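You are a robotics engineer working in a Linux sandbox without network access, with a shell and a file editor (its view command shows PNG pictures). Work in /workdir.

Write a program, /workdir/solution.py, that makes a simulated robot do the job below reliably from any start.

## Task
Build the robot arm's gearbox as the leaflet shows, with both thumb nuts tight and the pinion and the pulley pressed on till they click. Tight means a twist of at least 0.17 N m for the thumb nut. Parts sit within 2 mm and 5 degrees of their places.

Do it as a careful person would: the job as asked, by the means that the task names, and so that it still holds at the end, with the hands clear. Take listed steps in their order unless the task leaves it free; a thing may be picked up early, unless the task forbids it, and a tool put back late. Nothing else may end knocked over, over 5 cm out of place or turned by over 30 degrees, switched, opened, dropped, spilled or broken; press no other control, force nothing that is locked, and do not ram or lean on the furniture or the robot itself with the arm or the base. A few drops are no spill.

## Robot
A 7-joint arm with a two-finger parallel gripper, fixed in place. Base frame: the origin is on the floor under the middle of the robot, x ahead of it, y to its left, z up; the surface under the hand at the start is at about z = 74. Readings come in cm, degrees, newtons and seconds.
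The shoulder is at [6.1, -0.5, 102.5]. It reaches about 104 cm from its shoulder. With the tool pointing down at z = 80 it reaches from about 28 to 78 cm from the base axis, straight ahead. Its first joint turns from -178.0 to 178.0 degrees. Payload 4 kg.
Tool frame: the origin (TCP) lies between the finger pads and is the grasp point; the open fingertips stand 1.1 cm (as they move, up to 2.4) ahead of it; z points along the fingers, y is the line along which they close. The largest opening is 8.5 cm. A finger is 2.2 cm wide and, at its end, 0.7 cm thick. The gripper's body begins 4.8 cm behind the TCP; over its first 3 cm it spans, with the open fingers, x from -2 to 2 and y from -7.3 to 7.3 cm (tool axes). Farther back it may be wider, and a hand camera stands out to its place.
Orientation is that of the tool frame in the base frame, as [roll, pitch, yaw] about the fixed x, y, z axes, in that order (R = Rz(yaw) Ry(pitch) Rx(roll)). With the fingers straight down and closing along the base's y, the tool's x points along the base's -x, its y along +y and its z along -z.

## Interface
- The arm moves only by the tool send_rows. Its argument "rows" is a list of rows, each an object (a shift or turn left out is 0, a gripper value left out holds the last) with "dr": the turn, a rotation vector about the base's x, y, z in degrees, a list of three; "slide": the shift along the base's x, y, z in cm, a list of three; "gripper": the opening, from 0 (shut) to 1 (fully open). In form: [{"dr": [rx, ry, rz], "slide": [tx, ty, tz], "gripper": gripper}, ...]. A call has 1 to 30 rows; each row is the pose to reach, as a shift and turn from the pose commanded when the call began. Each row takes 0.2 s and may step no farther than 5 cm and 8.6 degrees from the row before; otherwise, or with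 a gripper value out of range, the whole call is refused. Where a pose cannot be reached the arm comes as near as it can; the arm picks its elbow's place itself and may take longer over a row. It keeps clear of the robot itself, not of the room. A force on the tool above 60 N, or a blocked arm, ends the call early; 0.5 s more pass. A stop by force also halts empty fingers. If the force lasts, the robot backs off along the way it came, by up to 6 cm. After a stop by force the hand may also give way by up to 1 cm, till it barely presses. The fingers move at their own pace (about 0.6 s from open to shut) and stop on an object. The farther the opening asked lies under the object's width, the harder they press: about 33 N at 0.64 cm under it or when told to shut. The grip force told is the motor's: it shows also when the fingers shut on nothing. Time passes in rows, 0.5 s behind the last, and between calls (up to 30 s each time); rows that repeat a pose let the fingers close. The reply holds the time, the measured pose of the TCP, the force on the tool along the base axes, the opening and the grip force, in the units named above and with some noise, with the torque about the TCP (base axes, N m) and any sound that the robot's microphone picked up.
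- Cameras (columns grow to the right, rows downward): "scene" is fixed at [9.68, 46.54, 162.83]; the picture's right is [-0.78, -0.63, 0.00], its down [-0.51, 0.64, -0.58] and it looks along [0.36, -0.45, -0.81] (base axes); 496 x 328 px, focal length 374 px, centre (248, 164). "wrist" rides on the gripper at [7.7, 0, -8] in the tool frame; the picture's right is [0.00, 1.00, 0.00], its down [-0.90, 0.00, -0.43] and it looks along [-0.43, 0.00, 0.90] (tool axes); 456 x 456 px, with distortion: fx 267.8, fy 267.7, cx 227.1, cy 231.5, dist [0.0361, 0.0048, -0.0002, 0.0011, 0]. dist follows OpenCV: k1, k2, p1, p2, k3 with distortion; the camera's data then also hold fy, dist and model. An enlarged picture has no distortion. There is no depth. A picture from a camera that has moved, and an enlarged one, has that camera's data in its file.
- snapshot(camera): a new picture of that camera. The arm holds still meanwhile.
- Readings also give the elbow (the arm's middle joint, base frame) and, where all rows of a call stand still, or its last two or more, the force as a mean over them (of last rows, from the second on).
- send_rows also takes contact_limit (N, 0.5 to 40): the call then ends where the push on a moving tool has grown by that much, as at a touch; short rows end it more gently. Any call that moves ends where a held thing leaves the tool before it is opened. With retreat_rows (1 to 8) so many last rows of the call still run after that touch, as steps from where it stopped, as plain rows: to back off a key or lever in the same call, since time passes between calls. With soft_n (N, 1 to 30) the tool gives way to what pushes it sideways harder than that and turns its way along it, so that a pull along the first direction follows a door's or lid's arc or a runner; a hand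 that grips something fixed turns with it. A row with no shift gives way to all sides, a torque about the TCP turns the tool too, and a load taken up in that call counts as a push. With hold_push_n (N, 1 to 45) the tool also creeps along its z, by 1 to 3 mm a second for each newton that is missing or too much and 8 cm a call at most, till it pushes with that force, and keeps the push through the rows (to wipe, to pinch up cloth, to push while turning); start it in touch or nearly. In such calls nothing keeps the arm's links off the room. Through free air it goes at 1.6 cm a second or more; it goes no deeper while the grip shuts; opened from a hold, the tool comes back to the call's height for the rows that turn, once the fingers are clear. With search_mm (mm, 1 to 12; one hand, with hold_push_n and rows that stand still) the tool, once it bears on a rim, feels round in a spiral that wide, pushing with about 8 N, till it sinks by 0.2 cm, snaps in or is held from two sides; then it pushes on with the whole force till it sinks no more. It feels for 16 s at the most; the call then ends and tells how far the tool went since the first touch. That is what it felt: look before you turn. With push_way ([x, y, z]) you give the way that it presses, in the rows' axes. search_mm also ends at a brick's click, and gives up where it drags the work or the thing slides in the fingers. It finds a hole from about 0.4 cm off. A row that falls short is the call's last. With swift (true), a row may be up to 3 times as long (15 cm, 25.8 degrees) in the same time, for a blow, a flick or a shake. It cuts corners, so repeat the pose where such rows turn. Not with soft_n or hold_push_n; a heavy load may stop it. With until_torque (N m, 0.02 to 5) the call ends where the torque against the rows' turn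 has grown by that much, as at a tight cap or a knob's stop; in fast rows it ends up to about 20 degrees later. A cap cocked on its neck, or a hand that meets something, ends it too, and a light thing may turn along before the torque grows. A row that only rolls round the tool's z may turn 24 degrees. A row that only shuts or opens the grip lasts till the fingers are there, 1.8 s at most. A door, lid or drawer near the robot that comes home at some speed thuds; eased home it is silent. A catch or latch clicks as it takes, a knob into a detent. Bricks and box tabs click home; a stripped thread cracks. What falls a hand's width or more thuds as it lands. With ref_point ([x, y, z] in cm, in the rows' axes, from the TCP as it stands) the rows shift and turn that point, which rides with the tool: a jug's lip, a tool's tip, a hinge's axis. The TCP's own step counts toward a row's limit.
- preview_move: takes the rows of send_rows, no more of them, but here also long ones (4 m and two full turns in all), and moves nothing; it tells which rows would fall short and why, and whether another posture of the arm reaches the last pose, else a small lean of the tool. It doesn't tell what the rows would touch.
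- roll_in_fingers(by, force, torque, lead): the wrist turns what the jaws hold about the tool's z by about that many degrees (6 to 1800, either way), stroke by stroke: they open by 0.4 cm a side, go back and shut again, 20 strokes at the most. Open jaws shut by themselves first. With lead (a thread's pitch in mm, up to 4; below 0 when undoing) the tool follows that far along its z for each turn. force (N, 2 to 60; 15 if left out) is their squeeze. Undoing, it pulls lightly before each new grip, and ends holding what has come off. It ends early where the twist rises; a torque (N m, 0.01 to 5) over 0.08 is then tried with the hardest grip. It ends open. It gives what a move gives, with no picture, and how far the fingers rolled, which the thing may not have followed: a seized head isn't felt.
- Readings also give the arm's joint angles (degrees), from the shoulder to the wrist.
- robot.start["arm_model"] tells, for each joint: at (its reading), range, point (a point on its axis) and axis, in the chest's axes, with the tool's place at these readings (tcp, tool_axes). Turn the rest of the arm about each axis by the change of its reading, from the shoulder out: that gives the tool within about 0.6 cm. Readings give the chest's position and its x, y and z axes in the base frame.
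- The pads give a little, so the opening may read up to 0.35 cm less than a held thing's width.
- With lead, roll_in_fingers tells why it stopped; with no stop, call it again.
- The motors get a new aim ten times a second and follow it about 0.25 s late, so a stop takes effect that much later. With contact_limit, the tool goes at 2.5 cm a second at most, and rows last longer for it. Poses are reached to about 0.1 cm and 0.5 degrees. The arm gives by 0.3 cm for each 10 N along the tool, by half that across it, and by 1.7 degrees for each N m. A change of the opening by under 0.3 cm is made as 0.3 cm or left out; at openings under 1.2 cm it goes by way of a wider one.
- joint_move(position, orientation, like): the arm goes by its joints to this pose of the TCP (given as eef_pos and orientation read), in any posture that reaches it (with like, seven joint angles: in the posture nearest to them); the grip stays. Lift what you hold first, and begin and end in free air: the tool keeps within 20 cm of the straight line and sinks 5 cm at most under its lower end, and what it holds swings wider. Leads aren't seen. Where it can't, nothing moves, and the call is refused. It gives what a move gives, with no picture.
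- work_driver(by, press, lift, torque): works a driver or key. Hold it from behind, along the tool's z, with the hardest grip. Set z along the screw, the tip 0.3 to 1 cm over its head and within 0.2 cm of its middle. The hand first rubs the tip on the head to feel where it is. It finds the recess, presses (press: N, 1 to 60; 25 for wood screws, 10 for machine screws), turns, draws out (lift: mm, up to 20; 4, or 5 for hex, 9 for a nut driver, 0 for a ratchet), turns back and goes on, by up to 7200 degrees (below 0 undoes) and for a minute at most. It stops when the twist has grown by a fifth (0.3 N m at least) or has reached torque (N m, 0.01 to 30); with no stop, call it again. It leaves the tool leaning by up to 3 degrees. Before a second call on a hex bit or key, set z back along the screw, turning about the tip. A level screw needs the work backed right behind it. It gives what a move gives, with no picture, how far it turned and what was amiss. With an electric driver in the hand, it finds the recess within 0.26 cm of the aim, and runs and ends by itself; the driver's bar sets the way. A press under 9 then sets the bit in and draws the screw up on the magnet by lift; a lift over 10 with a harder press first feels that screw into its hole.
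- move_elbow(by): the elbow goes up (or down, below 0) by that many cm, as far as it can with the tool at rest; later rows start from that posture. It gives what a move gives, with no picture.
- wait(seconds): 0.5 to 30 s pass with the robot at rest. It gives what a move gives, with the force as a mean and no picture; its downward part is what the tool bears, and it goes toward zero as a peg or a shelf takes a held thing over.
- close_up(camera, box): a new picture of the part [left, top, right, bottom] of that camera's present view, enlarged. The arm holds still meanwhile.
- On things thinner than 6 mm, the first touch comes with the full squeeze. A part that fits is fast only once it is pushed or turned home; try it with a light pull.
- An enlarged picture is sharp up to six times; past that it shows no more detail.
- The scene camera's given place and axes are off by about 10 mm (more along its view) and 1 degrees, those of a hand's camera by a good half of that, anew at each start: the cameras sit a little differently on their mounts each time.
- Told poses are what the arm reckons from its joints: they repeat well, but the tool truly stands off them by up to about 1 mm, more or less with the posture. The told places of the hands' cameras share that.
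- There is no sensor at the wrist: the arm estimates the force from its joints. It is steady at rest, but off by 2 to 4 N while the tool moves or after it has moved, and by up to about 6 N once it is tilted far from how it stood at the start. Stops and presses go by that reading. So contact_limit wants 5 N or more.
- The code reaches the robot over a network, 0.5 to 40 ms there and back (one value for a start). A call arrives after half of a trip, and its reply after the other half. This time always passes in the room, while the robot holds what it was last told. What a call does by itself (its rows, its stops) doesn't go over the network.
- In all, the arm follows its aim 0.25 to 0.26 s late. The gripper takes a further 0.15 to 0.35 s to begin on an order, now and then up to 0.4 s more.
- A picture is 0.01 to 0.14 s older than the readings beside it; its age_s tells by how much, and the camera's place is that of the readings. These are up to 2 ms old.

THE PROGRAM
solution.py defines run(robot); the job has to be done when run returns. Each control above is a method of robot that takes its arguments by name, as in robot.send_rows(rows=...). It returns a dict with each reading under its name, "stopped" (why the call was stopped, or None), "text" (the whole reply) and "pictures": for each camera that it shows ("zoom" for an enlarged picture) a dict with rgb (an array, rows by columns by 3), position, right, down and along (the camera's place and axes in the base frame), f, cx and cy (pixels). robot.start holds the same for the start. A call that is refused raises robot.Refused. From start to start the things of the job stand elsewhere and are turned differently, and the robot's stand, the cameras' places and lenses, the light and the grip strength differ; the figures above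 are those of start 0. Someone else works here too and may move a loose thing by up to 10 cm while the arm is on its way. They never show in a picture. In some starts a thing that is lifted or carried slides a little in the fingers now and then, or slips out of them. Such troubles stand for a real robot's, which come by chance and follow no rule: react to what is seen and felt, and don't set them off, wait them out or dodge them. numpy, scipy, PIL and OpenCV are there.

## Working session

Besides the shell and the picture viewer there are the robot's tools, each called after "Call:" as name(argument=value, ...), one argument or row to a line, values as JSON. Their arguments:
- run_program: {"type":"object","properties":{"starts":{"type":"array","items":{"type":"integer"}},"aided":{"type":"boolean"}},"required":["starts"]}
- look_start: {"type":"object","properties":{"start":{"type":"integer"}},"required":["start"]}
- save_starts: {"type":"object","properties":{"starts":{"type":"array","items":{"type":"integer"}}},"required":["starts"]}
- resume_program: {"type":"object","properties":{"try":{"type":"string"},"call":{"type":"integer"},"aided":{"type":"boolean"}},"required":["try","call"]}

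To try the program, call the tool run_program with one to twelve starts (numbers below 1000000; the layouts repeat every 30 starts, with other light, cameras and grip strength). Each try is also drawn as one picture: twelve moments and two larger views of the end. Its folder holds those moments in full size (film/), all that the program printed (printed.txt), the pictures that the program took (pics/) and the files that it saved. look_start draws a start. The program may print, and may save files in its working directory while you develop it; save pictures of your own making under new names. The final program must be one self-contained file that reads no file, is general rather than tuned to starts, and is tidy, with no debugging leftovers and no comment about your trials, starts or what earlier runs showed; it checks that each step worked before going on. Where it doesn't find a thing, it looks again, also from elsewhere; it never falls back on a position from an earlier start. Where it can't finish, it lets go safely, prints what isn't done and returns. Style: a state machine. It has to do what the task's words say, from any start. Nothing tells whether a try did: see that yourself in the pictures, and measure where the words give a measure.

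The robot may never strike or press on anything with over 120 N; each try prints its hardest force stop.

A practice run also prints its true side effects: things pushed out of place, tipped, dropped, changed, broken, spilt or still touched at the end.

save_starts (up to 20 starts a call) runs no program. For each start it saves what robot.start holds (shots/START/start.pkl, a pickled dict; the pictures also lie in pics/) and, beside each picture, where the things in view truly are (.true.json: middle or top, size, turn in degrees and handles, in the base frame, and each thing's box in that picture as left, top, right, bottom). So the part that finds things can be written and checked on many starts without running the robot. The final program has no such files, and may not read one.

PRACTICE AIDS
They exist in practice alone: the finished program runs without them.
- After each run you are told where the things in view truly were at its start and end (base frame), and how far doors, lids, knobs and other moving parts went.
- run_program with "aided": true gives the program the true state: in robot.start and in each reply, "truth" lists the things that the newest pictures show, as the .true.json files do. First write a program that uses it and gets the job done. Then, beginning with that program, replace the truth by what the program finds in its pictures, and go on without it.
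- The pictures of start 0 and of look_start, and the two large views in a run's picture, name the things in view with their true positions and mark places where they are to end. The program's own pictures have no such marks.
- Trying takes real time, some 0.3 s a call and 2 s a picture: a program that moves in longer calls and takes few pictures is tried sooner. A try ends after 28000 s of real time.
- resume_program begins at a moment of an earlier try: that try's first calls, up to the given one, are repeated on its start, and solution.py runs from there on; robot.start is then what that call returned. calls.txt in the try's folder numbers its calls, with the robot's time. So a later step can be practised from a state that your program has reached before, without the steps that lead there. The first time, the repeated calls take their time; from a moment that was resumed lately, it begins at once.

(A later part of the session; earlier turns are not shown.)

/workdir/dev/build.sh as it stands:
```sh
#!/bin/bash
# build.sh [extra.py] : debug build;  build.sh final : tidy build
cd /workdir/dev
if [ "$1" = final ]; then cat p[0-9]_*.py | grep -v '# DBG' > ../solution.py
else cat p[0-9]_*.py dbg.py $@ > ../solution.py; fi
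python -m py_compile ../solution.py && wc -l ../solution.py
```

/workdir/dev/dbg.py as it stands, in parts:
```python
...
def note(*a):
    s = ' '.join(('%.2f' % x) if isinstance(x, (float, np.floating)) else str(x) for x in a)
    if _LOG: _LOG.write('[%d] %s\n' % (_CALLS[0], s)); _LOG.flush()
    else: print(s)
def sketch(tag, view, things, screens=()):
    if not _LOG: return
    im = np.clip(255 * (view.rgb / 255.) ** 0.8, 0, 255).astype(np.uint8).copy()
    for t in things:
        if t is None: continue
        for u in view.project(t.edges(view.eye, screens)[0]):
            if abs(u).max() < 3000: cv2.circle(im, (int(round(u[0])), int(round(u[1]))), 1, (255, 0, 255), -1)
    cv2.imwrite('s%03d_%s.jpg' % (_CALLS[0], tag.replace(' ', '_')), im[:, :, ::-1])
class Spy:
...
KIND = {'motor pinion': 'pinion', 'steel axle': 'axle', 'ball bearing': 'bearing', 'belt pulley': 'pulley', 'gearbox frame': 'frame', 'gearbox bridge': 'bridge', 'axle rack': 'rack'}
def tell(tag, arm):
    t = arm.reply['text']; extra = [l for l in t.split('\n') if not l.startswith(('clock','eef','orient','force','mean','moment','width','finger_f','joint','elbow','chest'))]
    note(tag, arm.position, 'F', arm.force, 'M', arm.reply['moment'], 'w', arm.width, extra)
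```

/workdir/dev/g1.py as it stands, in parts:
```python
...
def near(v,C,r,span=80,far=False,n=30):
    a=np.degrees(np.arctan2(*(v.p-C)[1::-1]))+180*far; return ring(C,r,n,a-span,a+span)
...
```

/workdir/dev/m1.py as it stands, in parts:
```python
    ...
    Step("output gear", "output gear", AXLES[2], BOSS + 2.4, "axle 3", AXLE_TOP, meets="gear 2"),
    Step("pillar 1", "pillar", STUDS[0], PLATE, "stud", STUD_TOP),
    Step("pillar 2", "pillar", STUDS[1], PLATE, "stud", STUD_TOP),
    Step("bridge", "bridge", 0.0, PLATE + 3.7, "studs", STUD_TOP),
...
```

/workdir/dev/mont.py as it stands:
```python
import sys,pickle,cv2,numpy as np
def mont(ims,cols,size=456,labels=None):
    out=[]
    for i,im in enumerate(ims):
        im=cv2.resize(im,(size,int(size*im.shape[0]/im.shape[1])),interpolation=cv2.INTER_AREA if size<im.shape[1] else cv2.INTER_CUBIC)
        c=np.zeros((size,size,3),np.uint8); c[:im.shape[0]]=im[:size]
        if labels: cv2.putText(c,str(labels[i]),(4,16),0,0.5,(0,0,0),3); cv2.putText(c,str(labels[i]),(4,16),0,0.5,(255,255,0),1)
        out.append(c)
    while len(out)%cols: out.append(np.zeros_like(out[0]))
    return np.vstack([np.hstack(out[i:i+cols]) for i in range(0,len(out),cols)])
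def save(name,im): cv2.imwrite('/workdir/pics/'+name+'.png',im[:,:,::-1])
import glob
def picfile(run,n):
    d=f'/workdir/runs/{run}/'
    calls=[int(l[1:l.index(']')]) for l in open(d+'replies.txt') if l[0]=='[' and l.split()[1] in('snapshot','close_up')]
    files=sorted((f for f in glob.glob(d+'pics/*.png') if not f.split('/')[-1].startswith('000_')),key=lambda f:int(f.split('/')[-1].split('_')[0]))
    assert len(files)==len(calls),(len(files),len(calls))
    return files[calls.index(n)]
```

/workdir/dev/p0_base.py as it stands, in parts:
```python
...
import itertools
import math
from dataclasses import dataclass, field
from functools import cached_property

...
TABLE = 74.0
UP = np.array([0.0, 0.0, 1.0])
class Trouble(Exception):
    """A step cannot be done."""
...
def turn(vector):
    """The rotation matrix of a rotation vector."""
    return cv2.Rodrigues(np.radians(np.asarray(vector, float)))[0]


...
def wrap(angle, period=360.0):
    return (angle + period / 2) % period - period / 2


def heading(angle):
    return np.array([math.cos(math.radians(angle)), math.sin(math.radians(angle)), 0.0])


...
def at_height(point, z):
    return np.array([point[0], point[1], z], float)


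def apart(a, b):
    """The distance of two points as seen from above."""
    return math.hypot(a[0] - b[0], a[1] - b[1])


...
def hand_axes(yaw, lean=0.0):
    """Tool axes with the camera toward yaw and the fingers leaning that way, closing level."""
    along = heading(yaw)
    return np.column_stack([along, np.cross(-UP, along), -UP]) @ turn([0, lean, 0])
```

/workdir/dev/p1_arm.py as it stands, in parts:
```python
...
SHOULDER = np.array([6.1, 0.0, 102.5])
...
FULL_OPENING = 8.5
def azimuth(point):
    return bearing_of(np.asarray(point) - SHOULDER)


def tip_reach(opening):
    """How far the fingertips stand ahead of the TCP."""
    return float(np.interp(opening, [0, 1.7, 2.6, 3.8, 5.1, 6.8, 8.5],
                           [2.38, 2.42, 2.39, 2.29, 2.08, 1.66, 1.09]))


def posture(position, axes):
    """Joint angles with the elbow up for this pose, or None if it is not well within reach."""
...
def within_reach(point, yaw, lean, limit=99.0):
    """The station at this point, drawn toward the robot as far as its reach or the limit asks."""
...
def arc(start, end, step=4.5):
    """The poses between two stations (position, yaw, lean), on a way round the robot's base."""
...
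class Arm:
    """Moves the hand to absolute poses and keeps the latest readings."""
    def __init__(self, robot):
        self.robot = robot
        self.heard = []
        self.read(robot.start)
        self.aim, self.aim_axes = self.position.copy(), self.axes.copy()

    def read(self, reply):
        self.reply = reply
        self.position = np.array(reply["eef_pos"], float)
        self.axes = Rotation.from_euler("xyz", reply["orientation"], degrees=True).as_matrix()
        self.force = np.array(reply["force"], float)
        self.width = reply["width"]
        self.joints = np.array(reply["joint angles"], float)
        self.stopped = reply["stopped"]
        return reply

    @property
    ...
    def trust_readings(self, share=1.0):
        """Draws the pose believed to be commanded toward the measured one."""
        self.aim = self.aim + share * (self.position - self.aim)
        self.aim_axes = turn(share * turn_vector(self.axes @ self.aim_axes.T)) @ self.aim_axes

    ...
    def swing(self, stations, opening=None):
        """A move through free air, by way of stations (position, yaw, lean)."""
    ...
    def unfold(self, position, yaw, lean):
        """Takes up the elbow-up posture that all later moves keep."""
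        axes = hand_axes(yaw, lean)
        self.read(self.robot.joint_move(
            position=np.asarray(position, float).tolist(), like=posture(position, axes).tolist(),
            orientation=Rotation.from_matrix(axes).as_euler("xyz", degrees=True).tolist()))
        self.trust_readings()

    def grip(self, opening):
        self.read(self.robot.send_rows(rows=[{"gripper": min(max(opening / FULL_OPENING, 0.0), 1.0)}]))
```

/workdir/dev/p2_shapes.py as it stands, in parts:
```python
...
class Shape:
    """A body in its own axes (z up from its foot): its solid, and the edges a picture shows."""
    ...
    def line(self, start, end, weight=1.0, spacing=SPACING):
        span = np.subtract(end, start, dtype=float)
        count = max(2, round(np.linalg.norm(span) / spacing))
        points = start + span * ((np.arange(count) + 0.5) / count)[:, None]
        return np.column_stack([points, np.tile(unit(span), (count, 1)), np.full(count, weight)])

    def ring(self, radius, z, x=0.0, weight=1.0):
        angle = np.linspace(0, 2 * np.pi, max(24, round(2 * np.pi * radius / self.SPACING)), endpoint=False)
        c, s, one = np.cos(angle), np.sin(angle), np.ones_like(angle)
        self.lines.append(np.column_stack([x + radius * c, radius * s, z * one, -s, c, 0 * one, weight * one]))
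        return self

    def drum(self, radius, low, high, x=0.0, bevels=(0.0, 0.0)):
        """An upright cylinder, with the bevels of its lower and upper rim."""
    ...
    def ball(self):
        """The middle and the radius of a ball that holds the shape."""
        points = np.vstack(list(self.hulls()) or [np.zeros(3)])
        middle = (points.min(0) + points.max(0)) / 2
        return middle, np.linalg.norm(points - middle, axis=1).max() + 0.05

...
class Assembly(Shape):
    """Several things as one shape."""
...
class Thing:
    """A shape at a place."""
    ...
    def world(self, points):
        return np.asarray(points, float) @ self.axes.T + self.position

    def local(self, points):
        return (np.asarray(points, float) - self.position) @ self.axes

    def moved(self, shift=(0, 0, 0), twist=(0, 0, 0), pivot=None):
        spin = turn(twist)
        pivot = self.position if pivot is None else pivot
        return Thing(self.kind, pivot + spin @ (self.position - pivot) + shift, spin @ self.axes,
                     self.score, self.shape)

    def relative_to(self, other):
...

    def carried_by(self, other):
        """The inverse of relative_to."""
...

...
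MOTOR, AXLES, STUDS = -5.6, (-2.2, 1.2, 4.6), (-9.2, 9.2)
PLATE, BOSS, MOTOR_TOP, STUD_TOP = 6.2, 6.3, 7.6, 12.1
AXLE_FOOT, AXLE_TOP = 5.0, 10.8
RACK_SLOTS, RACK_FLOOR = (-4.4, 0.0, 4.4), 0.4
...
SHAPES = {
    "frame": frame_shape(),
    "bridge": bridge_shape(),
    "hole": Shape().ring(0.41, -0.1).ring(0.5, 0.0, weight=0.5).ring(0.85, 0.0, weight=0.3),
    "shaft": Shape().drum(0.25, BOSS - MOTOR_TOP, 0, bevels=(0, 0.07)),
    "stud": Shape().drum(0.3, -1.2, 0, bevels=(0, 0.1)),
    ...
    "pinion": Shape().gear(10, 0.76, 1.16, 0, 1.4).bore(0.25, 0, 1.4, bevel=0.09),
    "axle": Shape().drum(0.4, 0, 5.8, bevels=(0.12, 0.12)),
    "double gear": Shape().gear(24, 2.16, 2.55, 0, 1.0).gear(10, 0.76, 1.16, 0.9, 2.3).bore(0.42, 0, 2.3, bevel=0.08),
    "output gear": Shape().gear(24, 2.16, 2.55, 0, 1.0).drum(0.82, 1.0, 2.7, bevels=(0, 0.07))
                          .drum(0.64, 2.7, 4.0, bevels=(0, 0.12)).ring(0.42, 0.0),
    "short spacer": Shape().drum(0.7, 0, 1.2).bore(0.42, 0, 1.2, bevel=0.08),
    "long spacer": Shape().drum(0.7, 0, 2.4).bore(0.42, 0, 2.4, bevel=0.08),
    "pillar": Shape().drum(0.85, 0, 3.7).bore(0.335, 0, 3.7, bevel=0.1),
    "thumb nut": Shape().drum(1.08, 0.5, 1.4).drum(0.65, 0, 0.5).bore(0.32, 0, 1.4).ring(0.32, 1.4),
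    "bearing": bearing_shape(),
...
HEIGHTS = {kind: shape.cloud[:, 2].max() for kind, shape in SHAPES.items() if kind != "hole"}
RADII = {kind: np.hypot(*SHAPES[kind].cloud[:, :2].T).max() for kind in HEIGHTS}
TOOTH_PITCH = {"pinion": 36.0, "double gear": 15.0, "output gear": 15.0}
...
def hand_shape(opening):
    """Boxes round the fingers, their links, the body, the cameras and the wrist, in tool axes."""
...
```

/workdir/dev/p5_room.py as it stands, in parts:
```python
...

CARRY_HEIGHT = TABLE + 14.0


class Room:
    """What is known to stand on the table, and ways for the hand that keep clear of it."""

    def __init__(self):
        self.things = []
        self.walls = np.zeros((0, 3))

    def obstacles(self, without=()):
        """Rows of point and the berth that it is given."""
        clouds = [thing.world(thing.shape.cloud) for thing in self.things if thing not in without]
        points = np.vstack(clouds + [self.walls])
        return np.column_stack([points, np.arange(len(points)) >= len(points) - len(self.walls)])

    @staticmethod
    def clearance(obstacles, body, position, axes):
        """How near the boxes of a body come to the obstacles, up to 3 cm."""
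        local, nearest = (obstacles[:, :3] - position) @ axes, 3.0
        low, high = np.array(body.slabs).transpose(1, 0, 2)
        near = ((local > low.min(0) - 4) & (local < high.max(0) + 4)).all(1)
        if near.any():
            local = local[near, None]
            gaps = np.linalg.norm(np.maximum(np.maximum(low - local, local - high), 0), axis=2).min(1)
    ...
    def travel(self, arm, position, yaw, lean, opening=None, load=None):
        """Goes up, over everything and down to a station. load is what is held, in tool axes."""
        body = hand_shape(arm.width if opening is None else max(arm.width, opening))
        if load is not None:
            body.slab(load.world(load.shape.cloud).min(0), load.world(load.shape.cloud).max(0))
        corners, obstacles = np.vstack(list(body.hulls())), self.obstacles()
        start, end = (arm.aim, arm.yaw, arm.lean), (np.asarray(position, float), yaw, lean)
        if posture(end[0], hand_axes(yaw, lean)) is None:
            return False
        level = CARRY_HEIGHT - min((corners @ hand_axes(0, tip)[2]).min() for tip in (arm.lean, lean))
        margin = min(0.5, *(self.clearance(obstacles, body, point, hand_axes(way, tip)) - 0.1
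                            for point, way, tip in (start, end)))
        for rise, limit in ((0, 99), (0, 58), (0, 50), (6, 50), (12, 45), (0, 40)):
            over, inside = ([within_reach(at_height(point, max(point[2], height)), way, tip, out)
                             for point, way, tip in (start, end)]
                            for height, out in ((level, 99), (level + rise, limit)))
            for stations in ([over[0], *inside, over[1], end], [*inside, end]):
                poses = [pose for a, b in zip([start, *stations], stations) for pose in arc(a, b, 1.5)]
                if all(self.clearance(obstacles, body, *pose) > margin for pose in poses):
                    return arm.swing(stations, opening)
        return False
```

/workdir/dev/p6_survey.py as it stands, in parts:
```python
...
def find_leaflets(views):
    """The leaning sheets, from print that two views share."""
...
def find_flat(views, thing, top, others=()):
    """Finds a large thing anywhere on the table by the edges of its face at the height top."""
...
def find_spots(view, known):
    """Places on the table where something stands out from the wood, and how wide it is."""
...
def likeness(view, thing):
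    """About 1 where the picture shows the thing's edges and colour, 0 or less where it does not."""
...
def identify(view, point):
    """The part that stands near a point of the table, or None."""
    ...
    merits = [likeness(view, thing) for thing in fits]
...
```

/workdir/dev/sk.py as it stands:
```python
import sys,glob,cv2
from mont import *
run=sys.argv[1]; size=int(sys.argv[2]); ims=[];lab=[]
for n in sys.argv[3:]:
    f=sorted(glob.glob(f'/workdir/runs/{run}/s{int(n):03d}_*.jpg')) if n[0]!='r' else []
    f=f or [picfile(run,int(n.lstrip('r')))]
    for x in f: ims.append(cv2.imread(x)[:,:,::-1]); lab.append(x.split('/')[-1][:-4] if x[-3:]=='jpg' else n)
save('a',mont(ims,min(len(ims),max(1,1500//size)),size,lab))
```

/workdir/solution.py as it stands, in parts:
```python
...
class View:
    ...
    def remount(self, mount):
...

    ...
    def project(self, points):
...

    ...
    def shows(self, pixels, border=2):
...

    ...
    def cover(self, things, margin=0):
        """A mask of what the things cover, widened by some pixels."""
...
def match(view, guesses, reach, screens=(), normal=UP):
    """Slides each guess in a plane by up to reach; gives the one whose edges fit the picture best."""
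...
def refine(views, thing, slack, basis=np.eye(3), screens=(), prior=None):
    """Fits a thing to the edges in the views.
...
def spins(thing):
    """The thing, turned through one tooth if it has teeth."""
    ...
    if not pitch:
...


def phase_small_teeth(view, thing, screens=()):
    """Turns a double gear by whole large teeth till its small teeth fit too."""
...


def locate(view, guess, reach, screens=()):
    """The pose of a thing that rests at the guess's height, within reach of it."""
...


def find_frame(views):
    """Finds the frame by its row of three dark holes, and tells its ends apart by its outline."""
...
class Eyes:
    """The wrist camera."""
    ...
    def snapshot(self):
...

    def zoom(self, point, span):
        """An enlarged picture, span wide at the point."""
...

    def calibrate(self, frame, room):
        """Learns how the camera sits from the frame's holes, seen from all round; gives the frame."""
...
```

```bash
cd /workdir/dev; python - <<'EOF'
s=open('p1_arm.py').read()
s=s.replace('''        self.heard = []
''','''        self.clicks = 0
''')
s=s.replace('''        self.stopped = reply["stopped"]
        return reply
''','''        self.stopped = reply["stopped"]
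        self.clicks += bool(re.search(r"heard:.*(snap|click)", reply["text"]))
''')
s=s.replace('''    def grip(self, opening):''','''    def push(self, force, rows=10, **options):
        """Bears down with a force."""
        self.read(self.robot.send_rows(rows=[{}] * rows, hold_push_n=force, **options))
        self.trust_readings()

    def rise(self, height, step=1.0):
        done = self.line(self.aim + height * UP, step=step)
        if np.linalg.norm(self.position - self.aim) > 0.2:
            self.trust_readings()
        return done

    def grip(self, opening):''')
open('p1_arm.py','w').write(s)
s=open('p0_base.py').read()
s=s.replace("import math\n","import math\nimport re\n")
open('p0_base.py','w').write(s)
s=open('p5_room.py').read()
s=s.replace('''        self.things = []
        self.walls = np.zeros((0, 3))
''','''        self.things = []
''')
old=s[s.index('    def obstacles('):s.index('    @staticmethod')]
s=s.replace(old,'''    def having(self, *kinds):
        return [thing for thing in self.things if thing.kind in kinds]

    def forget(self, *things):
        self.things = [thing for thing in self.things if thing not in things]

    def obstacles(self, without=()):
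        """Rows of point and the berth that it is given."""
        return np.vstack([np.zeros((0, 4))] + [
            np.insert(thing.world(thing.shape.cloud), 3, 0.8 * (thing.kind == "leaflet"), axis=1)
            for thing in self.things if thing not in without])

''')
old=s[s.index('        for rise, limit in'):]
new='''        ways = [[end]] if apart(start[0], end[0]) < 8 else []
        for rise, limit in ((0, 99), (0, 58), (0, 50), (6, 50), (12, 45), (0, 40)):
            over, inside = ([within_reach(at_height(point, max(point[2], height)), way, tip, out)
                             for point, way, tip in (start, end)]
                            for height, out in ((level, 99), (level + rise, limit)))
            ways += [[over[0], *inside, over[1], end], [*inside, end]]
        for stations in ways:
            poses = [pose for a, b in zip([start, *stations], stations) for pose in arc(a, b, 1.0)]
            if all(self.clearance(obstacles, body, *pose) > margin for pose in poses):
                return arm.swing(stations, opening)
        return False

    def plan_grasp(self, part):
        """The station at which the fingers close on a part."""
        tips, width = GRIPS[part.kind]
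        obstacles, body, best = self.obstacles([part]), hand_shape(width + JAW_ROOM), None
        pitch = {"bridge": 180, "pinion": 36, "double gear": 36}.get(part.kind, 10)
        for lean in (0, 8, 16, 22, 28, 34, 40, -8, -16, -22):
            for yaw in part.yaw + np.arange(0, 360, pitch):
                cost = abs(lean) / 50 + 0.5 * bool(lean) + abs(wrap(yaw - azimuth(part.position))) / 300
                if best and 1.5 - cost <= best[0]:
                    continue
                axes, side = hand_axes(yaw, lean), math.copysign(1, lean)
                corner = part.world([0, 0, tips]) - side * heading(yaw) * max(1.1 - abs(lean) / 35, 0.45)
                position = corner - axes @ [-side * 1.1, 0, tip_reach(width)]
                if posture(position, axes) is None or posture(position + 3.5 * UP, axes) is None:
                    continue
                gap = min(self.clearance(obstacles, body, position, axes), 1.5)
                if gap > 0.1 and (best is None or gap - cost > best[0]):
                    best = gap - cost, (position, yaw, lean)
        if best is None:
            raise Trouble(f"the hand cannot get at the {part.kind}")
        return best[1]

    def plan_set_down(self, load, yaw, near):
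        """A station at which the held part stands upright on a free place, not far from near."""
        lean, obstacles, best = upright_lean(load), self.obstacles(), None
        body = hand_shape(GRIPS[load.kind][1] + JAW_ROOM)
        for around, out in itertools.product(range(-40, 61, 4), range(32, 66, 3)):
            place = at_height(SHOULDER + out * heading(around), TABLE)
            way = around + wrap(yaw - azimuth(near))
            axes = hand_axes(way, lean)
            position = place - axes @ load.position
            if place[0] < 35 or posture(position, axes) is None or posture(position + 6 * UP, axes) is None:
                continue
            free = np.hypot(*(obstacles[:, :2] - place[:2]).T).min() - RADII[load.kind]
            merit = min(free, 5.0) - apart(place, near) / 20
            if (best is None or merit > best[0]) and self.clearance(obstacles, body, position, axes) > 1.0:
                best = merit, (position, way, lean)
        if best is None:
            raise Trouble(f"there is no room to put the {load.kind} down")
        return best[1]

'''
s=s.replace(old,new)
s=s.replace('''CARRY_HEIGHT = TABLE + 14.0
''','''CARRY_HEIGHT = TABLE + 14.0
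JAW_ROOM = 1.4

# How high the fingertips stand over a part's foot, and its width between them.
GRIPS = {
    "pinion": (0.3, 2.27), "axle": (2.8, 0.8), "double gear": (1.25, 2.27), "output gear": (1.3, 1.64),
    "short spacer": (0.3, 1.4), "long spacer": (0.9, 1.4), "pillar": (1.7, 1.7), "bridge": (0.25, 4.8),
    "thumb nut": (0.45, 2.14), "bearing": (0.5, 3.47), "pulley": (0.25, 3.36),
}


def upright_lean(load):
    """The lean of the hand at which the part in it stands upright."""
    return math.degrees(math.atan2(load.axes[0, 2], -load.axes[2, 2]))
''')
open('p5_room.py','w').write(s)
s=open('p2_shapes.py').read()
s=s.replace('''    "axle": Shape().drum(0.4, 0, 5.8, bevels=(0.12, 0.12)),''','''    "axle": Shape().drum(0.4, 0, 5.8, bevels=(0.12, 0.12)).ring(0.28, 0, weight=2.0).ring(0.28, 5.8, weight=2.0),''')
open('p2_shapes.py','w').write(s)
EOF
cat > p7_job.py <<'EOF'

# ---------------------------------------------------------------- the job

@dataclass
class Step:
    """A part of the leaflet. Heights are those of its foot over the frame's."""
    name: str
    kind: str
    x: float                # its place along the frame
    seat: float             # its height at home
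    peg: str                # what it goes onto or into
    entry: float            # its height where it first meets that
    slide: float = 0.0      # the last bit that it slides by itself, where the fingers have no room
    meshes: str = None      # the gear whose small teeth it meets
    pressed: bool = False


STEPS = [
    Step("pinion", "pinion", MOTOR, BOSS, "shaft", MOTOR_TOP, pressed=True),
    Step("axle 1", "axle", AXLES[0], AXLE_FOOT, "hole", BOSS),
    Step("axle 2", "axle", AXLES[1], AXLE_FOOT, "hole", BOSS),
    Step("axle 3", "axle", AXLES[2], AXLE_FOOT, "hole", BOSS),
    Step("gear on axle 1", "double gear", AXLES[0], BOSS, "axle 1", AXLE_TOP, meshes="pinion"),
    Step("spacer on axle 2", "short spacer", AXLES[1], BOSS, "axle 2", AXLE_TOP, slide=0.9),
    Step("spacer on axle 3", "long spacer", AXLES[2], BOSS, "axle 3", AXLE_TOP),
    Step("gear on axle 2", "double gear", AXLES[1], BOSS + 1.2, "axle 2", AXLE_TOP, meshes="gear on axle 1"),
    Step("spacer on axle 1", "short spacer", AXLES[0], BOSS + 2.3, "axle 1", AXLE_TOP),
    Step("output gear", "output gear", AXLES[2], BOSS + 2.4, "axle 3", AXLE_TOP, meshes="gear on axle 2"),
    Step("pillar 1", "pillar", STUDS[0], PLATE, "stud", STUD_TOP),
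    Step("pillar 2", "pillar", STUDS[1], PLATE, "stud", STUD_TOP),
    Step("bridge", "bridge", 0.0, PLATE + 3.7, "frame", STUD_TOP),
    Step("thumb nut 1", "thumb nut", STUDS[0], PLATE + 4.7, "stud", STUD_TOP, slide=0.5),
    Step("thumb nut 2", "thumb nut", STUDS[1], PLATE + 4.7, "stud", STUD_TOP, slide=0.5),
    Step("bearing", "bearing", AXLES[2], PLATE + 4.2, "output gear", BOSS + 5.1),
    Step("pulley", "pulley", AXLES[2], BOSS + 5.2, "output gear", BOSS + 6.4, pressed=True),
]

# Lookouts over the table: azimuth, distance from the shoulder, and lean of the hand.
LOOKOUTS = [(-24, 36, 11), (6, 36, 11), (38, 36, 11), (48, 56, 23), (26, 56, 23), (4, 56, 23), (-18, 56, 23)]
MORE_LOOKOUTS = [(-38, 50, 20), (-8, 46, 16), (16, 46, 16), (60, 42, 14), (64, 58, 26), (36, 62, 32), (-28, 62, 32)]
NUT_TORQUE = 0.25
FIRM_GRIP = (0.5, 0.5, 0.02, 0.2, 0.3, 10.0)


class Builder:
    """The state machine. Each state is a method that does its work and gives the next state."""

    def __init__(self, robot):
        self.robot, self.arm, self.room = robot, Arm(robot), Room()
        self.eyes = Eyes(robot, self.arm)
        self.gearbox, self.fitted = None, {}
        self.part = self.load = self.goal = self.missed_at = None
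        self.setbacks = 0

    def run(self):
        state = self.survey
        while state:
            note("--", state.__name__, self.step.name if self.step else "")  # DBG
            try:
                state = state()
            except (Trouble, self.robot.Refused) as trouble:
                print(f"{self.step.name if self.step else 'end'}: {trouble}")
                note("TROUBLE", trouble, self.arm.stopped, truth_of(self))  # DBG
                self.setbacks += 1
                state = self.recover if self.setbacks <= 10 else self.give_up if self.setbacks <= 13 else None
        undone = [step.name for step in STEPS if step.name not in self.fitted]
        print("Not done: " + ", ".join(undone) if undone else "The gearbox is built.")

    # ---- helpers

    @property
    def step(self):
        return STEPS[len(self.fitted)] if len(self.fitted) < len(STEPS) else None

    @property
    def opening(self):
        return GRIPS[self.step.kind][1] + JAW_ROOM

    @property
    def span(self):
        return 2 * SHAPES[self.step.kind].ball[1] + 1

    def holding(self):
        return self.load is not None and abs(self.arm.width - GRIPS[self.load.kind][1]) < 0.3

    def held(self):
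        return self.load.carried_by(Thing("fingers", self.arm.position, self.arm.axes, shape=Shape()))

    def go(self, position, yaw, lean=0.0, opening=None):
        if not self.room.travel(self.arm, position, yaw, lean, opening, self.load):
            raise Trouble("the hand did not get to its place")

    def set_gearbox(self, pose):
        self.room.forget(self.gearbox)
        self.gearbox = Thing("frame", pose.position, pose.axes, pose.score,
                             Assembly([Thing("frame", np.zeros(3)), *self.fitted.values()]))
        self.room.things.append(self.gearbox)

    def work_yaw(self):
        """The hand's yaw over the gearbox: the fingers close across it."""
        around = azimuth(self.gearbox.world([self.step.x, 0, 0]))
        return around + wrap(self.gearbox.yaw - around, 180)

    def look_from(self, lookout):
        around, out, lean = lookout
        self.go(at_height(SHOULDER + out * heading(around), TABLE + 36), around, lean,
                None if self.load else FULL_OPENING)
        view = self.eyes.snapshot()
        if self.load:
            view.blind |= view.cover([self.held()], 4)
        return view

    def find_large_things(self, views):
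        """Looks for the bridge and for the rack with its axles, as far as they are still wanted."""
        room = self.room
        for kind, top in (("bridge", 1.0), ("rack", 1.8)):
            if kind in self.fitted:
                continue
            others = [thing for thing in room.having("frame", "leaflet", "bridge") if thing.kind != kind]
            thing = find_flat(views, Thing(kind, np.zeros(3)), top, others)
            note(kind, thing.position, thing.yaw, thing.score)  # DBG
            if thing.score > 0.3:
                room.forget(*room.having(kind))
                room.things.append(thing)
                if kind == "rack" and "axle 3" not in self.fitted:
                    room.forget(*room.having("axle"))
                    room.things += [Thing("axle", thing.world([x, 0, RACK_FLOOR])) for x in RACK_SLOTS]

    def take_stock(self, view, least=1.8):
        """Looks closely at all that stands out in a view from here and is not known yet."""
        room = self.room
        known = [thing for thing in room.things if thing.kind != "unknown"]
        for point, width, strength in find_spots(view, known):
            if strength < least or not view.shows(view.project(point), 12):
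                continue
            if any(apart(thing.middle, point) < RADII[thing.kind] + 0.8 for thing in room.having(*LOOKS)):
                continue
            close = self.eyes.zoom(point, 9.0) if width < 7 else None
            thing = identify(close, point) if close else None
            if close: sketch("spot", close, [thing])  # DBG
            if thing and any(apart(other.middle, thing.middle) < 1.0 for other in room.having(*LOOKS)):
                continue
            if not thing and strength > 2.5 and width > 1.2 and apart(point, SHOULDER) > 34:
                thing = Thing("unknown", at_height(point, TABLE), shape=Shape().drum(0.55 * width, 0, min(width, 12)))
            if thing:
                room.forget(*[other for other in room.having("unknown") if apart(other.position, thing.position) < 2.5])
                room.things.append(thing)

    def see_load(self):
        """Fits the held part in a picture, for it may have slid. Gives it and the fingers."""
        view = self.eyes.zoom(self.held().middle, self.span + 1)
        hand = self.eyes.hand(view, self.arm.width)
        expected = self.load.carried_by(hand)
        held = refine([view], expected, FIRM_GRIP, hand.axes, [hand])
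        pads = hand.world([0, 0, tip_reach(self.arm.width) - 0.5])
        slid = match(view, [guess.moved(hand.axes[:, 2] * deeper, hand.axes[:, 1] * pitch, pads)
                            for guess in spins(expected)[:5] for deeper in (-0.4, 0, 0.4, 0.8, 1.2)
                            for pitch in range(-24, 25, 6)], 1.0, [hand], hand.axes[:, 2])
        for _ in range(2):
            slid = refine([view], slid, (1, 0.3, 1, 0.5, 8, 10), hand.axes, [hand])
        firm, loose = held.relative_to(hand), slid.relative_to(hand)
        note("load", self.load.position, self.load.score, "firm", firm.position, upright_lean(firm), firm.score,  # DBG
             "loose", loose.position, upright_lean(loose), loose.score)  # DBG
        if np.linalg.norm(held.position - expected.position) > 0.08 or slid.score > 1.2 * held.score:
            held = max(held, slid, key=lambda thing: thing.score * (1.1 if thing is slid else 1))
            note("SLID", truth_of(self))  # DBG
        sketch("held", view, [held], [hand])  # DBG
        self.load = held.relative_to(hand)
        return held, hand

    def see_gearbox(self, view, screens):
        box = match(view, [self.gearbox], 0.6, screens)
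        box = refine([view], box, (0.5, 0.5, 0, 0, 0, 0.15), screens=screens)
        note("box", self.gearbox.local(box.position), box.yaw - self.gearbox.yaw, box.score)  # DBG
        return box

    def over_seat(self):
        """How high the held part stands over its seat."""
        return self.held().position[2] - self.goal.position[2]

    # ---- states

    def survey(self):
        arm, room = self.arm, self.room
        around, out, lean = LOOKOUTS[0]
        arm.unfold(at_height(SHOULDER + out * heading(around), TABLE + 36), around, lean)
        lookouts = LOOKOUTS + (MORE_LOOKOUTS if self.setbacks else [])
        views = [self.look_from(lookout) for lookout in lookouts]
        frame = find_frame(views)
        note("frame", frame and (frame.position, frame.yaw, frame.score))  # DBG
        room.things = [frame] if frame else []
        frame = frame and self.eyes.calibrate(frame, room)
        if not frame:
            raise Trouble("the frame was not found")
        for view in views:
            view.remount(self.eyes.mount)
        room.things = find_leaflets(views)
        self.set_gearbox(frame)
        self.find_large_things(views)
        for lookout in lookouts:
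            self.take_stock(self.look_from(lookout))
        note("STOCK", [(t.kind, t.position[:2].round(1).tolist()) for t in room.things])  # DBG
        return self.fetch

    def fetch(self):
        """Goes over the step's part and makes sure where it stands."""
        parts = self.room.having(self.step.kind)
        if not parts:
            return self.search
        part = min(parts, key=lambda thing: apart(thing.position, self.gearbox.position))
        position, yaw, lean = self.room.plan_grasp(part)
        self.go(*within_reach(position + (HEIGHTS[part.kind] + 4) * UP, yaw, lean), self.opening)
        view = self.eyes.zoom(part.middle, self.span + 2)
        screens = [self.eyes.hand(view, self.arm.width), *self.room.having("rack")]
        self.part = locate(view, part, 1.2, screens)
        sketch("look", view, [self.part], screens)  # DBG
        merit = self.part.score / 0.7 if part.kind == "bridge" else likeness(view, self.part)
        note("look", self.part.position - part.position, self.part.score, merit, "lean", lean)  # DBG
        self.room.forget(part)
        if merit < 0.55:
            self.missed_at = part.position
            raise Trouble(f"the {part.kind} is not where it was")
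        self.room.things.append(self.part)
        return self.pick

    def search(self):
        """Looks for the step's part where it went missing, and then all over the table."""
        kind, near, self.missed_at = self.step.kind, self.missed_at, None
        lookouts = LOOKOUTS + MORE_LOOKOUTS
        if near is not None:
            lookouts = [(azimuth(near) + aside, np.clip(apart(near, SHOULDER) - 4, 34, 60), 16)
                        for aside in (0, 20, -20)] + lookouts
        before = self.room.having(kind)
        for count, lookout in enumerate(lookouts):
            view = self.look_from(lookout)
            if kind in ("bridge", "axle"):
                self.find_large_things([view])
            self.take_stock(view, 1.8 if count < 3 else 1.3)
            if any(thing not in before for thing in self.room.having(kind)) or (before and count >= 2):
                return self.fetch
        self.setbacks += 4
        raise Trouble(f"the {kind} is nowhere to be seen")

    def pick(self):
        arm, part = self.arm, self.part
        position, yaw, lean = self.room.plan_grasp(part)
        self.go(*within_reach(position + (HEIGHTS[part.kind] - GRIPS[part.kind][0] + 0.8) * UP, yaw, lean), self.opening)
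        if not arm.line(position, hand_axes(yaw, lean), step=0.4, contact_limit=10):
            raise Trouble(f"the fingers met something at the {part.kind}")
        arm.grip(0)
        if abs(arm.width - GRIPS[part.kind][1]) > 0.2:
            self.room.forget(part)
            self.missed_at = part.position
            raise Trouble(f"the fingers missed the {part.kind}")
        view = self.eyes.zoom(part.middle, self.span + 1)
        hand = self.eyes.hand(view, arm.width)
        screens = [hand, *self.room.having("rack")]
        held = part.moved(-hand.axes[:, 1] * hand.local(part.middle)[1])
        held = refine([view], match(view, spins(held), 0.15, screens), FIRM_GRIP, hand.axes, screens)
        sketch("grip", view, [held], screens)  # DBG
        self.load = held.relative_to(hand)
        note("grip", arm.width, self.load.position, held.score)  # DBG
        self.room.forget(part)
        arm.rise(3.0 if part.position[2] < TABLE + 1 else CARRY_HEIGHT - part.position[2])
        return self.aim if abs(lean) < 12 or part.kind == "axle" else self.set_down

    def set_down(self):
        """Stands the held part on a free place, for a better grip."""
        arm = self.arm
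        for height in (1.5, 0.6):
            position, yaw, lean = self.room.plan_set_down(self.load, arm.yaw, arm.position)
            self.go(position + height * UP, yaw, lean)
            self.see_load()
        arm.line(arm.aim - 2.0 * UP, step=0.15, contact_limit=6)
        part = self.held()
        self.room.things.append(Thing(part.kind, at_height(part.position, TABLE), turn(UP * part.yaw)))
        self.let_go()
        return self.fetch if self.setbacks <= 10 else self.give_up

    def let_go(self):
        self.arm.grip(self.opening)
        self.load = None
        self.arm.rise(HEIGHTS[self.step.kind] - GRIPS[self.step.kind][0] + 1.5, 0.5)

    def aim(self):
        """Carries the part over the gearbox and measures it and its peg from one stand."""
        arm, step = self.arm, self.step
        yaw, x = self.work_yaw(), step.x
        aside = -heading(yaw) * max(RADII[step.kind] + 0.9 - (CARRY_HEIGHT - TABLE - step.entry) / 2, 0)
        if step.kind == "bridge":
            yaw = self.gearbox.yaw + (0 if self.load.axes[0, 0] > 0 else 180)
            aside, x = 4.2 * heading(yaw + 90), STUDS[1] * np.sign(self.load.axes[0, 0])
        lean = upright_lean(self.load)
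        self.go(at_height(self.gearbox.world([step.x, 0, 0]) + aside, CARRY_HEIGHT)
                - hand_axes(yaw, lean) @ self.load.position, yaw, lean)
        held, hand = self.see_load()
        if abs(upright_lean(self.load)) > 12 and step.kind != "axle":
            return self.set_down
        view = self.eyes.zoom(self.gearbox.world([x, 0, step.entry]), 12 if step.kind == "bridge" else 7)
        box = peg = self.see_gearbox(view, [hand, held])
        sketch("peg", view, [box], [hand, held])  # DBG
        if box.score < 0.22:
            return self.find_gearbox
        if step.peg != "frame":
            expected = self.fitted.get(step.peg) or Thing(step.peg, [x, 0, step.entry])
            others = [thing.carried_by(box) for thing in self.fitted.values() if thing is not expected]
            peg = refine([view], expected.carried_by(box), (0.1, 0.1, 0, 0, 0, 0), screens=[hand, held, *others])
            note("peg", box.local(peg.position) - expected.position, peg.score)  # DBG
        self.set_gearbox(box)
        spin = 0.0
        if step.meshes:
            mate = self.fitted[step.meshes].yaw / TOOTH_PITCH["pinion"]
            spin = wrap(box.yaw + 180 + (0.5 - mate) * TOOTH_PITCH[step.kind] - held.yaw, TOOTH_PITCH[step.kind])
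        elif step.kind == "bridge":
            spin = wrap(box.yaw - held.yaw)
        self.goal = Thing(step.kind, at_height(peg.position, box.position[2] + step.seat) + arm.position - hand.position,
                          turn(UP * (held.yaw + spin)))
        return self.insert

    def find_gearbox(self):
        """Finds the gearbox anew after it has been moved."""
        views = [self.look_from(lookout) for lookout in LOOKOUTS[:3]]
        box = find_flat(views, self.gearbox, PLATE, self.room.having("leaflet"))
        if box.score > 0.25:
            self.set_gearbox(box.moved([0, 0, self.gearbox.position[2] - box.position[2]]))
        raise Trouble("the gearbox was not where it had been")

    def insert(self):
        """Lowers the part by touch, feeling for the hole or the teeth's gaps where it bears."""
        arm, step, goal = self.arm, self.step, self.goal
        yaw, lean = arm.yaw + wrap(goal.yaw - self.held().yaw), upright_lean(self.load)
        axes, offset = hand_axes(yaw, lean if abs(lean) > 1.5 else 0.0), np.zeros(3)
        for height in (CARRY_HEIGHT - goal.position[2], step.entry - step.seat + 1.0, step.entry - step.seat + 0.4):
            foot = goal.position + height * UP
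            if not arm.line(foot - axes @ self.load.position + offset, axes, step=1.0, contact_limit=12):
                raise Trouble(f"the {step.kind} met something on its way down")
            offset += 0.6 * at_height(foot - self.held().position, 0)
        self.clicks = arm.clicks
        for attempt, twist in enumerate((0, 5, -10, 13, -16)):
            overrun = 0.3 if step.slide == 0 or step.kind == "thumb nut" else 0.0
            arm.line(arm.aim - (self.over_seat() - step.slide + overrun) * UP, step=0.15, contact_limit=6)
            note("insert", self.held().position - goal.position, arm.force, bool(arm.stopped))  # DBG
            if not self.holding():
                raise Trouble(f"the {step.kind} slipped out")
            if self.over_seat() < step.slide + (0.15 if step.meshes or attempt == 0 else 0.3):
                break
            if step.meshes and self.over_seat() < 1.6:
                arm.line(arm.aim + 0.2 * UP, turn(UP * (twist or 2)) @ arm.aim_axes)
            elif attempt < 2:
                arm.push(16 if step.pressed else 10, search_mm=3)
                tell("search", arm); note("   ", self.held().position - goal.position)  # DBG
                if self.over_seat() < step.slide + 0.3:
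                    break
        if self.over_seat() > (0.6 if step.pressed else step.slide + 0.3):
            raise Trouble(f"the {step.kind} does not go home")
        if step.pressed and arm.clicks == self.clicks:
            arm.push(18)
            tell("push", arm); note("   ", self.held().position - goal.position)  # DBG
        self.part = Thing(step.kind, self.gearbox.world([step.x, 0, step.seat]), turn(UP * self.held().yaw))
        if step.kind == "thumb nut":
            arm.grip(self.opening)
            self.load = None
            return self.tighten
        self.let_go()
        return self.press if step.pressed and arm.clicks == self.clicks else self.check

    def press(self):
        """Presses the part home with the shut fingertips."""
        arm, top = self.arm, self.goal.position + HEIGHTS[self.step.kind] * UP
        arm.line(top + (tip_reach(0) + 1.5) * UP, hand_axes(arm.yaw))
        arm.grip(0)
        arm.line(arm.aim - 2.0 * UP, step=0.15, contact_limit=6)
        for force in (25, 35, 45):
            if arm.clicks == self.clicks:
                arm.push(force, 14)
                tell("press", arm); note("   ", arm.position - top - tip_reach(0) * UP)  # DBG
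        arm.rise(3.5, 0.5)
        return self.check

    def tighten(self):
        """Runs the nut down its thread till the twist is reached."""
        arm = self.arm
        seated = self.goal.position + (GRIPS["thumb nut"][0] + tip_reach(GRIPS["thumb nut"][1])) * UP
        for _ in range(6):
            arm.line(at_height(seated, max(arm.position[2], seated[2])), hand_axes(arm.yaw))
            arm.read(self.robot.roll_in_fingers(by=1800, force=15, torque=NUT_TORQUE, lead=1.0))
            arm.trust_readings()
            tell("roll", arm); note("   ", arm.position - seated)  # DBG
            if arm.stopped and "torque" in arm.stopped:
                break
        self.let_go()
        return self.check

    def check(self):
        """Looks whether the part sits at home."""
        step, placed = self.step, self.part
        self.go(at_height(placed.position, CARRY_HEIGHT + 2.5), self.work_yaw(), 0, max(5.0, self.opening))
        view = self.eyes.zoom(placed.middle, self.span + 3)
        hand = self.eyes.hand(view, self.arm.width)
        box = self.see_gearbox(view, [hand, placed])
        placed = Thing(step.kind, box.world([step.x, 0, step.seat]), placed.axes)
        seen = match(view, [guess.moved(UP * z) for guess in spins(placed) for z in np.arange(-0.25, 2, 0.125)],
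                     0.03, [hand, box])
        seen = refine([view], seen, (0.02, 0.02, 1, 1, 1, 10), screens=[hand, box], prior=placed.moved(
            twist=UP * wrap(seen.yaw - placed.yaw)))
        seen = phase_small_teeth(view, seen, [hand, box])
        sketch("check", view, [seen], [hand, box])  # DBG
        merit = seen.score / 0.7 if step.kind == "bridge" else likeness(view, seen)
        proud = seen.position[2] - placed.position[2]
        note("check", proud, seen.tilt, seen.score, merit, truth_of(self))  # DBG
        if merit < 0.5:
            self.missed_at = placed.position
            raise Trouble(f"the {step.kind} is not at its place")
        if proud > 0.35:
            self.room.things.append(seen)
            raise Trouble(f"the {step.kind} stands proud")
        self.fitted[step.name] = Thing(step.kind, [step.x, 0, step.seat], turn(UP * (seen.yaw - box.yaw)))
        self.set_gearbox(box)
        self.setbacks = 0
        return self.fetch if self.step else self.withdraw

    def recover(self):
        """Gets the hand into free air and takes the step up again."""
        arm = self.arm
        arm.trust_readings()
        if self.gearbox is None:
            return self.survey
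        if self.load is not None and not self.holding():
            self.missed_at, self.load = arm.position, None
        if self.load is None and self.step and arm.width < self.opening - 0.3:
            arm.grip(self.opening)
        low = self.held().position[2] if self.load else arm.position[2] - tip_reach(arm.width)
        if low < CARRY_HEIGHT - 1:
            arm.rise(CARRY_HEIGHT - low if apart(arm.position, SHOULDER) < 64 else 3.0)
        if not self.step:
            return self.withdraw
        return self.aim if self.load else self.fetch if self.missed_at is None else self.search

    def give_up(self):
        return self.set_down if self.holding() else self.withdraw

    def withdraw(self):
        self.load = None
        self.go(at_height(SHOULDER + 40 * heading(azimuth(self.arm.position)), TABLE + 34), azimuth(self.arm.position))


def run(robot):
    robot = Spy(robot)  # DBG
    Builder(robot).run()
EOF
cat >> dbg.py <<'EOF'
def truth_of(job):
    if not job.step: return ''
    out = []
    for t in job.robot.truth:
        if KIND.get(t['name'], t['name']) == job.step.kind:
            c = np.array(t['centre'])
            out.append((t['centre'], t['tilt']) + ((job.gearbox.local(c).round(1).tolist(),) if job.gearbox is not None and apart(c, job.gearbox.position) < 13 else ()))
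    return 'T ' + str(out)
EOF
./build.sh && python -m pyflakes ../solution.py 2>&1 | head
```

```text
1625 ../solution.py
python3.13: No module named pyflakes
```

```bash
cd /workdir/dev; sed -i 's/^        self.setbacks = 0$/        self.setbacks = 0/' p7_job.py; python - <<'EOF'
s=open('p7_job.py').read()
s=s.replace("self.missed_at = None\n        self.setbacks = 0\n","self.missed_at = None\n        self.setbacks = self.clicks = 0\n",1)
s=s.replace('''    Builder(robot).run()
''','''    try: return Builder(robot).run()  # DBG
    except Exception: return note(traceback.format_exc()), print('CRASH')  # DBG
    Builder(robot).run()
''')
open('p7_job.py','w').write(s)
EOF
./build.sh
```

```text
1627 ../solution.py
```

Call:
run_program(
  starts=[2,4,15],
  aided=true,
)

```text
start 2: the program ran to its end; ended at 260 s after 170 calls; force stops 0; side effects: none; picture: runs/014_start2/film.png
truly, at the start (base frame, cm): gearbox frame middle [43.4, 35.0, 80.0], turned 172.0 degrees; steel axle middle [48.4, 15.4, 77.3], turned -79.0 degrees; steel axle middle [49.3, 11.1, 77.3], turned -79.0 degrees; steel axle middle [50.2, 6.8, 77.3], turned -79.0 degrees; double gear middle [73.1, 38.5, 75.1], turned 7.0 degrees; double gear middle [51.9, 54.3, 75.1], turned -137.0 degrees; output gear middle [45.9, 24.1, 76.0], turned 59.0 degrees; short spacer middle [37.0, 25.0, 74.6], turned 87.0 degrees; long spacer middle [30.7, 11.3, 75.2], turned 55.0 degrees; pillar middle [63.3, 20.7, 75.8], turned -13.0 degrees; pillar middle [59.6, 27.6, 75.8], turned 85.0 degrees; gearbox bridge middle [65.3, 35.8, 74.5], turned -89.0 degrees; ball bearing middle [41.2, 49.7, 74.5], turned -25.0 degrees; motor pinion middle [55.8, 63.3, 74.7], turned 25.0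 degrees; thumb nut middle [63.3, 4.8, 74.7], turned -57.0 degrees; thumb nut middle [58.8, 5.8, 74.7], turned 64.0 degrees
truly, at the end (base frame, cm): gearbox frame middle [43.4, 35.0, 80.0], turned 172.0 degrees; steel axle middle [45.6, 34.7, 81.9], turned -149.0 degrees; steel axle middle [49.3, 11.1, 77.3], turned -79.0 degrees; steel axle middle [50.2, 6.8, 77.3], turned -79.0 degrees; double gear middle [73.1, 38.5, 75.1], turned 7.0 degrees; double gear middle [51.9, 54.3, 75.1], turned -137.0 degrees; output gear middle [45.9, 24.1, 76.0], turned 59.0 degrees; short spacer middle [37.0, 25.0, 74.6], turned 87.0 degrees; long spacer middle [30.7, 11.3, 75.2], turned 55.0 degrees; pillar middle [63.3, 20.7, 75.8], turned -13.0 degrees; pillar middle [59.6, 27.6, 75.8], turned 85.0 degrees; gearbox bridge middle [65.3, 35.8, 74.5], turned -89.0 degrees; ball bearing middle [41.2, 49.7, 74.5], turned -25.0 degrees; motor pinion middle [48.9, 34.3, 81.0], turned -44.0 degrees; thumb nut middle [63.3, 4.8, 74.7], turned -57.0 degrees; thumb nut middle [58.8, 5.8, 74.7], turned 64.0 degrees
axle 1: the axle stands proud
axle 1: the axle is not where it was
axle 1: the axle is not where it was
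axle 1: the axle is not where it was
axle 1: the axle is not where it was
axle 1: the axle is not where it was
axle 1: the axle is not where it was
axle 1: the axle is not where it was
axle 1: the axle is not where it was
axle 1: the axle is not where it was
axle 1: the axle is not where it was
Not done: axle 1, axle 2, axle 3, gear on axle 1, spacer on axle 2, spacer on axle 3, gear on axle 2, spacer on axle 1, output gear, pillar 1, pillar 2, bridge, thumb nut 1, thumb nut 2, bearing, pulley

start 4: the program ran to its end; ended at 488 s after 343 calls; force stops 0; side effects: none; picture: runs/014_start4/film.png
truly, at the start (base frame, cm): gearbox frame middle [56.9, 3.8, 80.0], turned -2.0 degrees; steel axle middle [61.8, -4.1, 77.3], turned -90.0 degrees; steel axle middle [61.8, -8.5, 77.3], turned -90.0 degrees; steel axle middle [61.9, -12.9, 77.3], turned -90.0 degrees; double gear middle [48.7, 20.7, 75.1], turned -61.0 degrees; double gear middle [53.9, 31.3, 75.1], turned -106.0 degrees; output gear middle [59.5, 40.8, 76.0], turned 156.0 degrees; short spacer middle [66.3, 15.7, 74.6], turned 30.0 degrees; short spacer middle [71.7, -24.7, 74.6], turned 134.0 degrees; long spacer middle [70.9, -32.4, 75.2], turned 149.0 degrees; pillar middle [49.4, -15.5, 75.8], turned 142.0 degrees; pillar middle [51.1, -6.7, 75.8], turned -53.0 degrees; gearbox bridge middle [72.6, 6.6, 74.5], turned -91.0 degrees; ball bearing middle [60.7, 14.3, 74.5], turned 26.0 degrees; motor pinion middle [84.9, 28.6, 74.7], turned -69.0 degrees; thumb nut middle [46.8, -4.4, 74.7], turned -162.0 degrees
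truly, at the end (base frame, cm): gearbox frame middle [56.8, 3.7, 80.0], turned -3.0 degrees; steel axle middle [54.6, 3.8, 81.9], turned -32.0 degrees; steel axle middle [58.0, 3.6, 81.9], turned -42.0 degrees; double gear middle [54.6, 3.8, 81.4], turned -78.0 degrees; double gear middle [58.0, 3.6, 82.6], turned -150.0 degrees; output gear middle [61.4, 3.5, 84.7], turned 118.0 degrees; short spacer middle [54.6, 3.8, 83.2], turned 154.0 degrees; pillar middle [66.0, 3.2, 82.0], turned 160.0 degrees; pillar middle [47.6, 4.2, 82.0], turned -49.0 degrees; gearbox bridge middle [46.0, 24.9, 74.5], turned -66.0 degrees; ball bearing middle [60.7, 14.3, 74.5], turned 26.0 degrees; motor pinion middle [51.2, 4.0, 81.0], turned -75.0 degrees; thumb nut middle [46.8, -4.4, 74.7], turned -162.0 degrees; thumb nut middle [75.4, -9.1, 74.7], turned 31.0 degrees; belt pulley middle [64.7, 26.6, 74.7], turned -43.0 degrees
bridge: the hand did not get to its place
bridge: the hand did not get to its place
bridge: the hand did not get to its place
bridge: the hand did not get to its place
bridge: the hand did not get to its place
bridge: the hand did not get to its place
bridge: the hand did not get to its place
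bridge: the hand did not get to its place
bridge: the hand did not get to its place
bridge: the hand did not get to its place
bridge: the hand did not get to its place
Not done: bridge, thumb nut 1, thumb nut 2, bearing, pulley

start 15: the program ran to its end; ended at 358 s after 246 calls; force stops 0; side effects: none; picture: runs/014_start15/film.png
truly, at the start (base frame, cm): gearbox frame middle [45.3, 8.4, 80.0], turned -166.0 degrees; steel axle middle [64.0, -3.5, 77.3], turned -101.0 degrees; steel axle middle [63.1, -7.8, 77.3], turned -101.0 degrees; steel axle middle [62.3, -12.1, 77.3], turned -101.0 degrees; double gear middle [47.7, 34.0, 75.1], turned -165.0 degrees; double gear middle [87.2, 36.3, 75.1], turned -5.0 degrees; output gear middle [66.5, 37.1, 76.0], turned -105.0 degrees; short spacer middle [50.4, 19.9, 74.6], turned 94.0 degrees; short spacer middle [54.9, -11.1, 74.6], turned -26.0 degrees; long spacer middle [41.9, -11.9, 75.2], turned -44.0 degrees; pillar middle [69.2, -5.9, 75.8], turned 28.0 degrees; pillar middle [47.2, -19.9, 75.8], turned 82.0 degrees; gearbox bridge middle [69.8, 14.7, 74.5], turned -94.0 degrees; ball bearing middle [60.0, 5.0, 74.5], turned -3.0 degrees; motor pinion middle [71.7, 43.5, 74.7], turned -25.0 degrees; thumb nut middle [72.3, -15.0, 74.7], turned 168.0 degrees
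truly, at the end (base frame, cm): gearbox frame middle [45.2, 8.3, 80.0], turned -166.0 degrees; steel axle middle [47.3, 8.8, 81.9], turned -125.0 degrees; steel axle middle [44.0, 8.0, 81.9], turned -127.0 degrees; steel axle middle [40.7, 7.2, 81.9], turned -79.0 degrees; double gear middle [47.3, 8.9, 81.4], turned 150.0 degrees; double gear middle [87.2, 36.3, 75.1], turned -5.0 degrees; output gear middle [66.5, 37.1, 76.0], turned -105.0 degrees; short spacer middle [44.0, 8.0, 80.9], turned 50.0 degrees; short spacer middle [54.9, -11.1, 74.6], turned -26.0 degrees; long spacer middle [40.7, 7.2, 81.5], turned -10.0 degrees; pillar middle [69.2, -5.9, 75.8], turned 28.0 degrees; pillar middle [47.2, -19.9, 75.8], turned 82.0 degrees; gearbox bridge middle [69.8, 14.7, 74.5], turned -94.0 degrees; ball bearing middle [60.0, 5.0, 74.5], turned -3.0 degrees; motor pinion middle [50.6, 9.7, 81.0], turned -25.0 degrees; thumb nut middle [72.3, -15.0, 74.7], turned 168.0 degrees
pinion: the pinion is not where it was
axle 1: the axle stands proud
gear on axle 2: the hand did not get to its place
gear on axle 2: the hand did not get to its place
gear on axle 2: the hand did not get to its place
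gear on axle 2: the hand did not get to its place
gear on axle 2: the hand did not get to its place
gear on axle 2: the hand did not get to its place
gear on axle 2: the hand did not get to its place
gear on axle 2: the hand did not get to its place
gear on axle 2: the hand did not get to its place
gear on axle 2: the hand did not get to its place
gear on axle 2: the hand did not get to its place
Not done: gear on axle 2, spacer on axle 1, output gear, pillar 1, pillar 2, bridge, thumb nut 1, thumb nut 2, bearing, pulley
```

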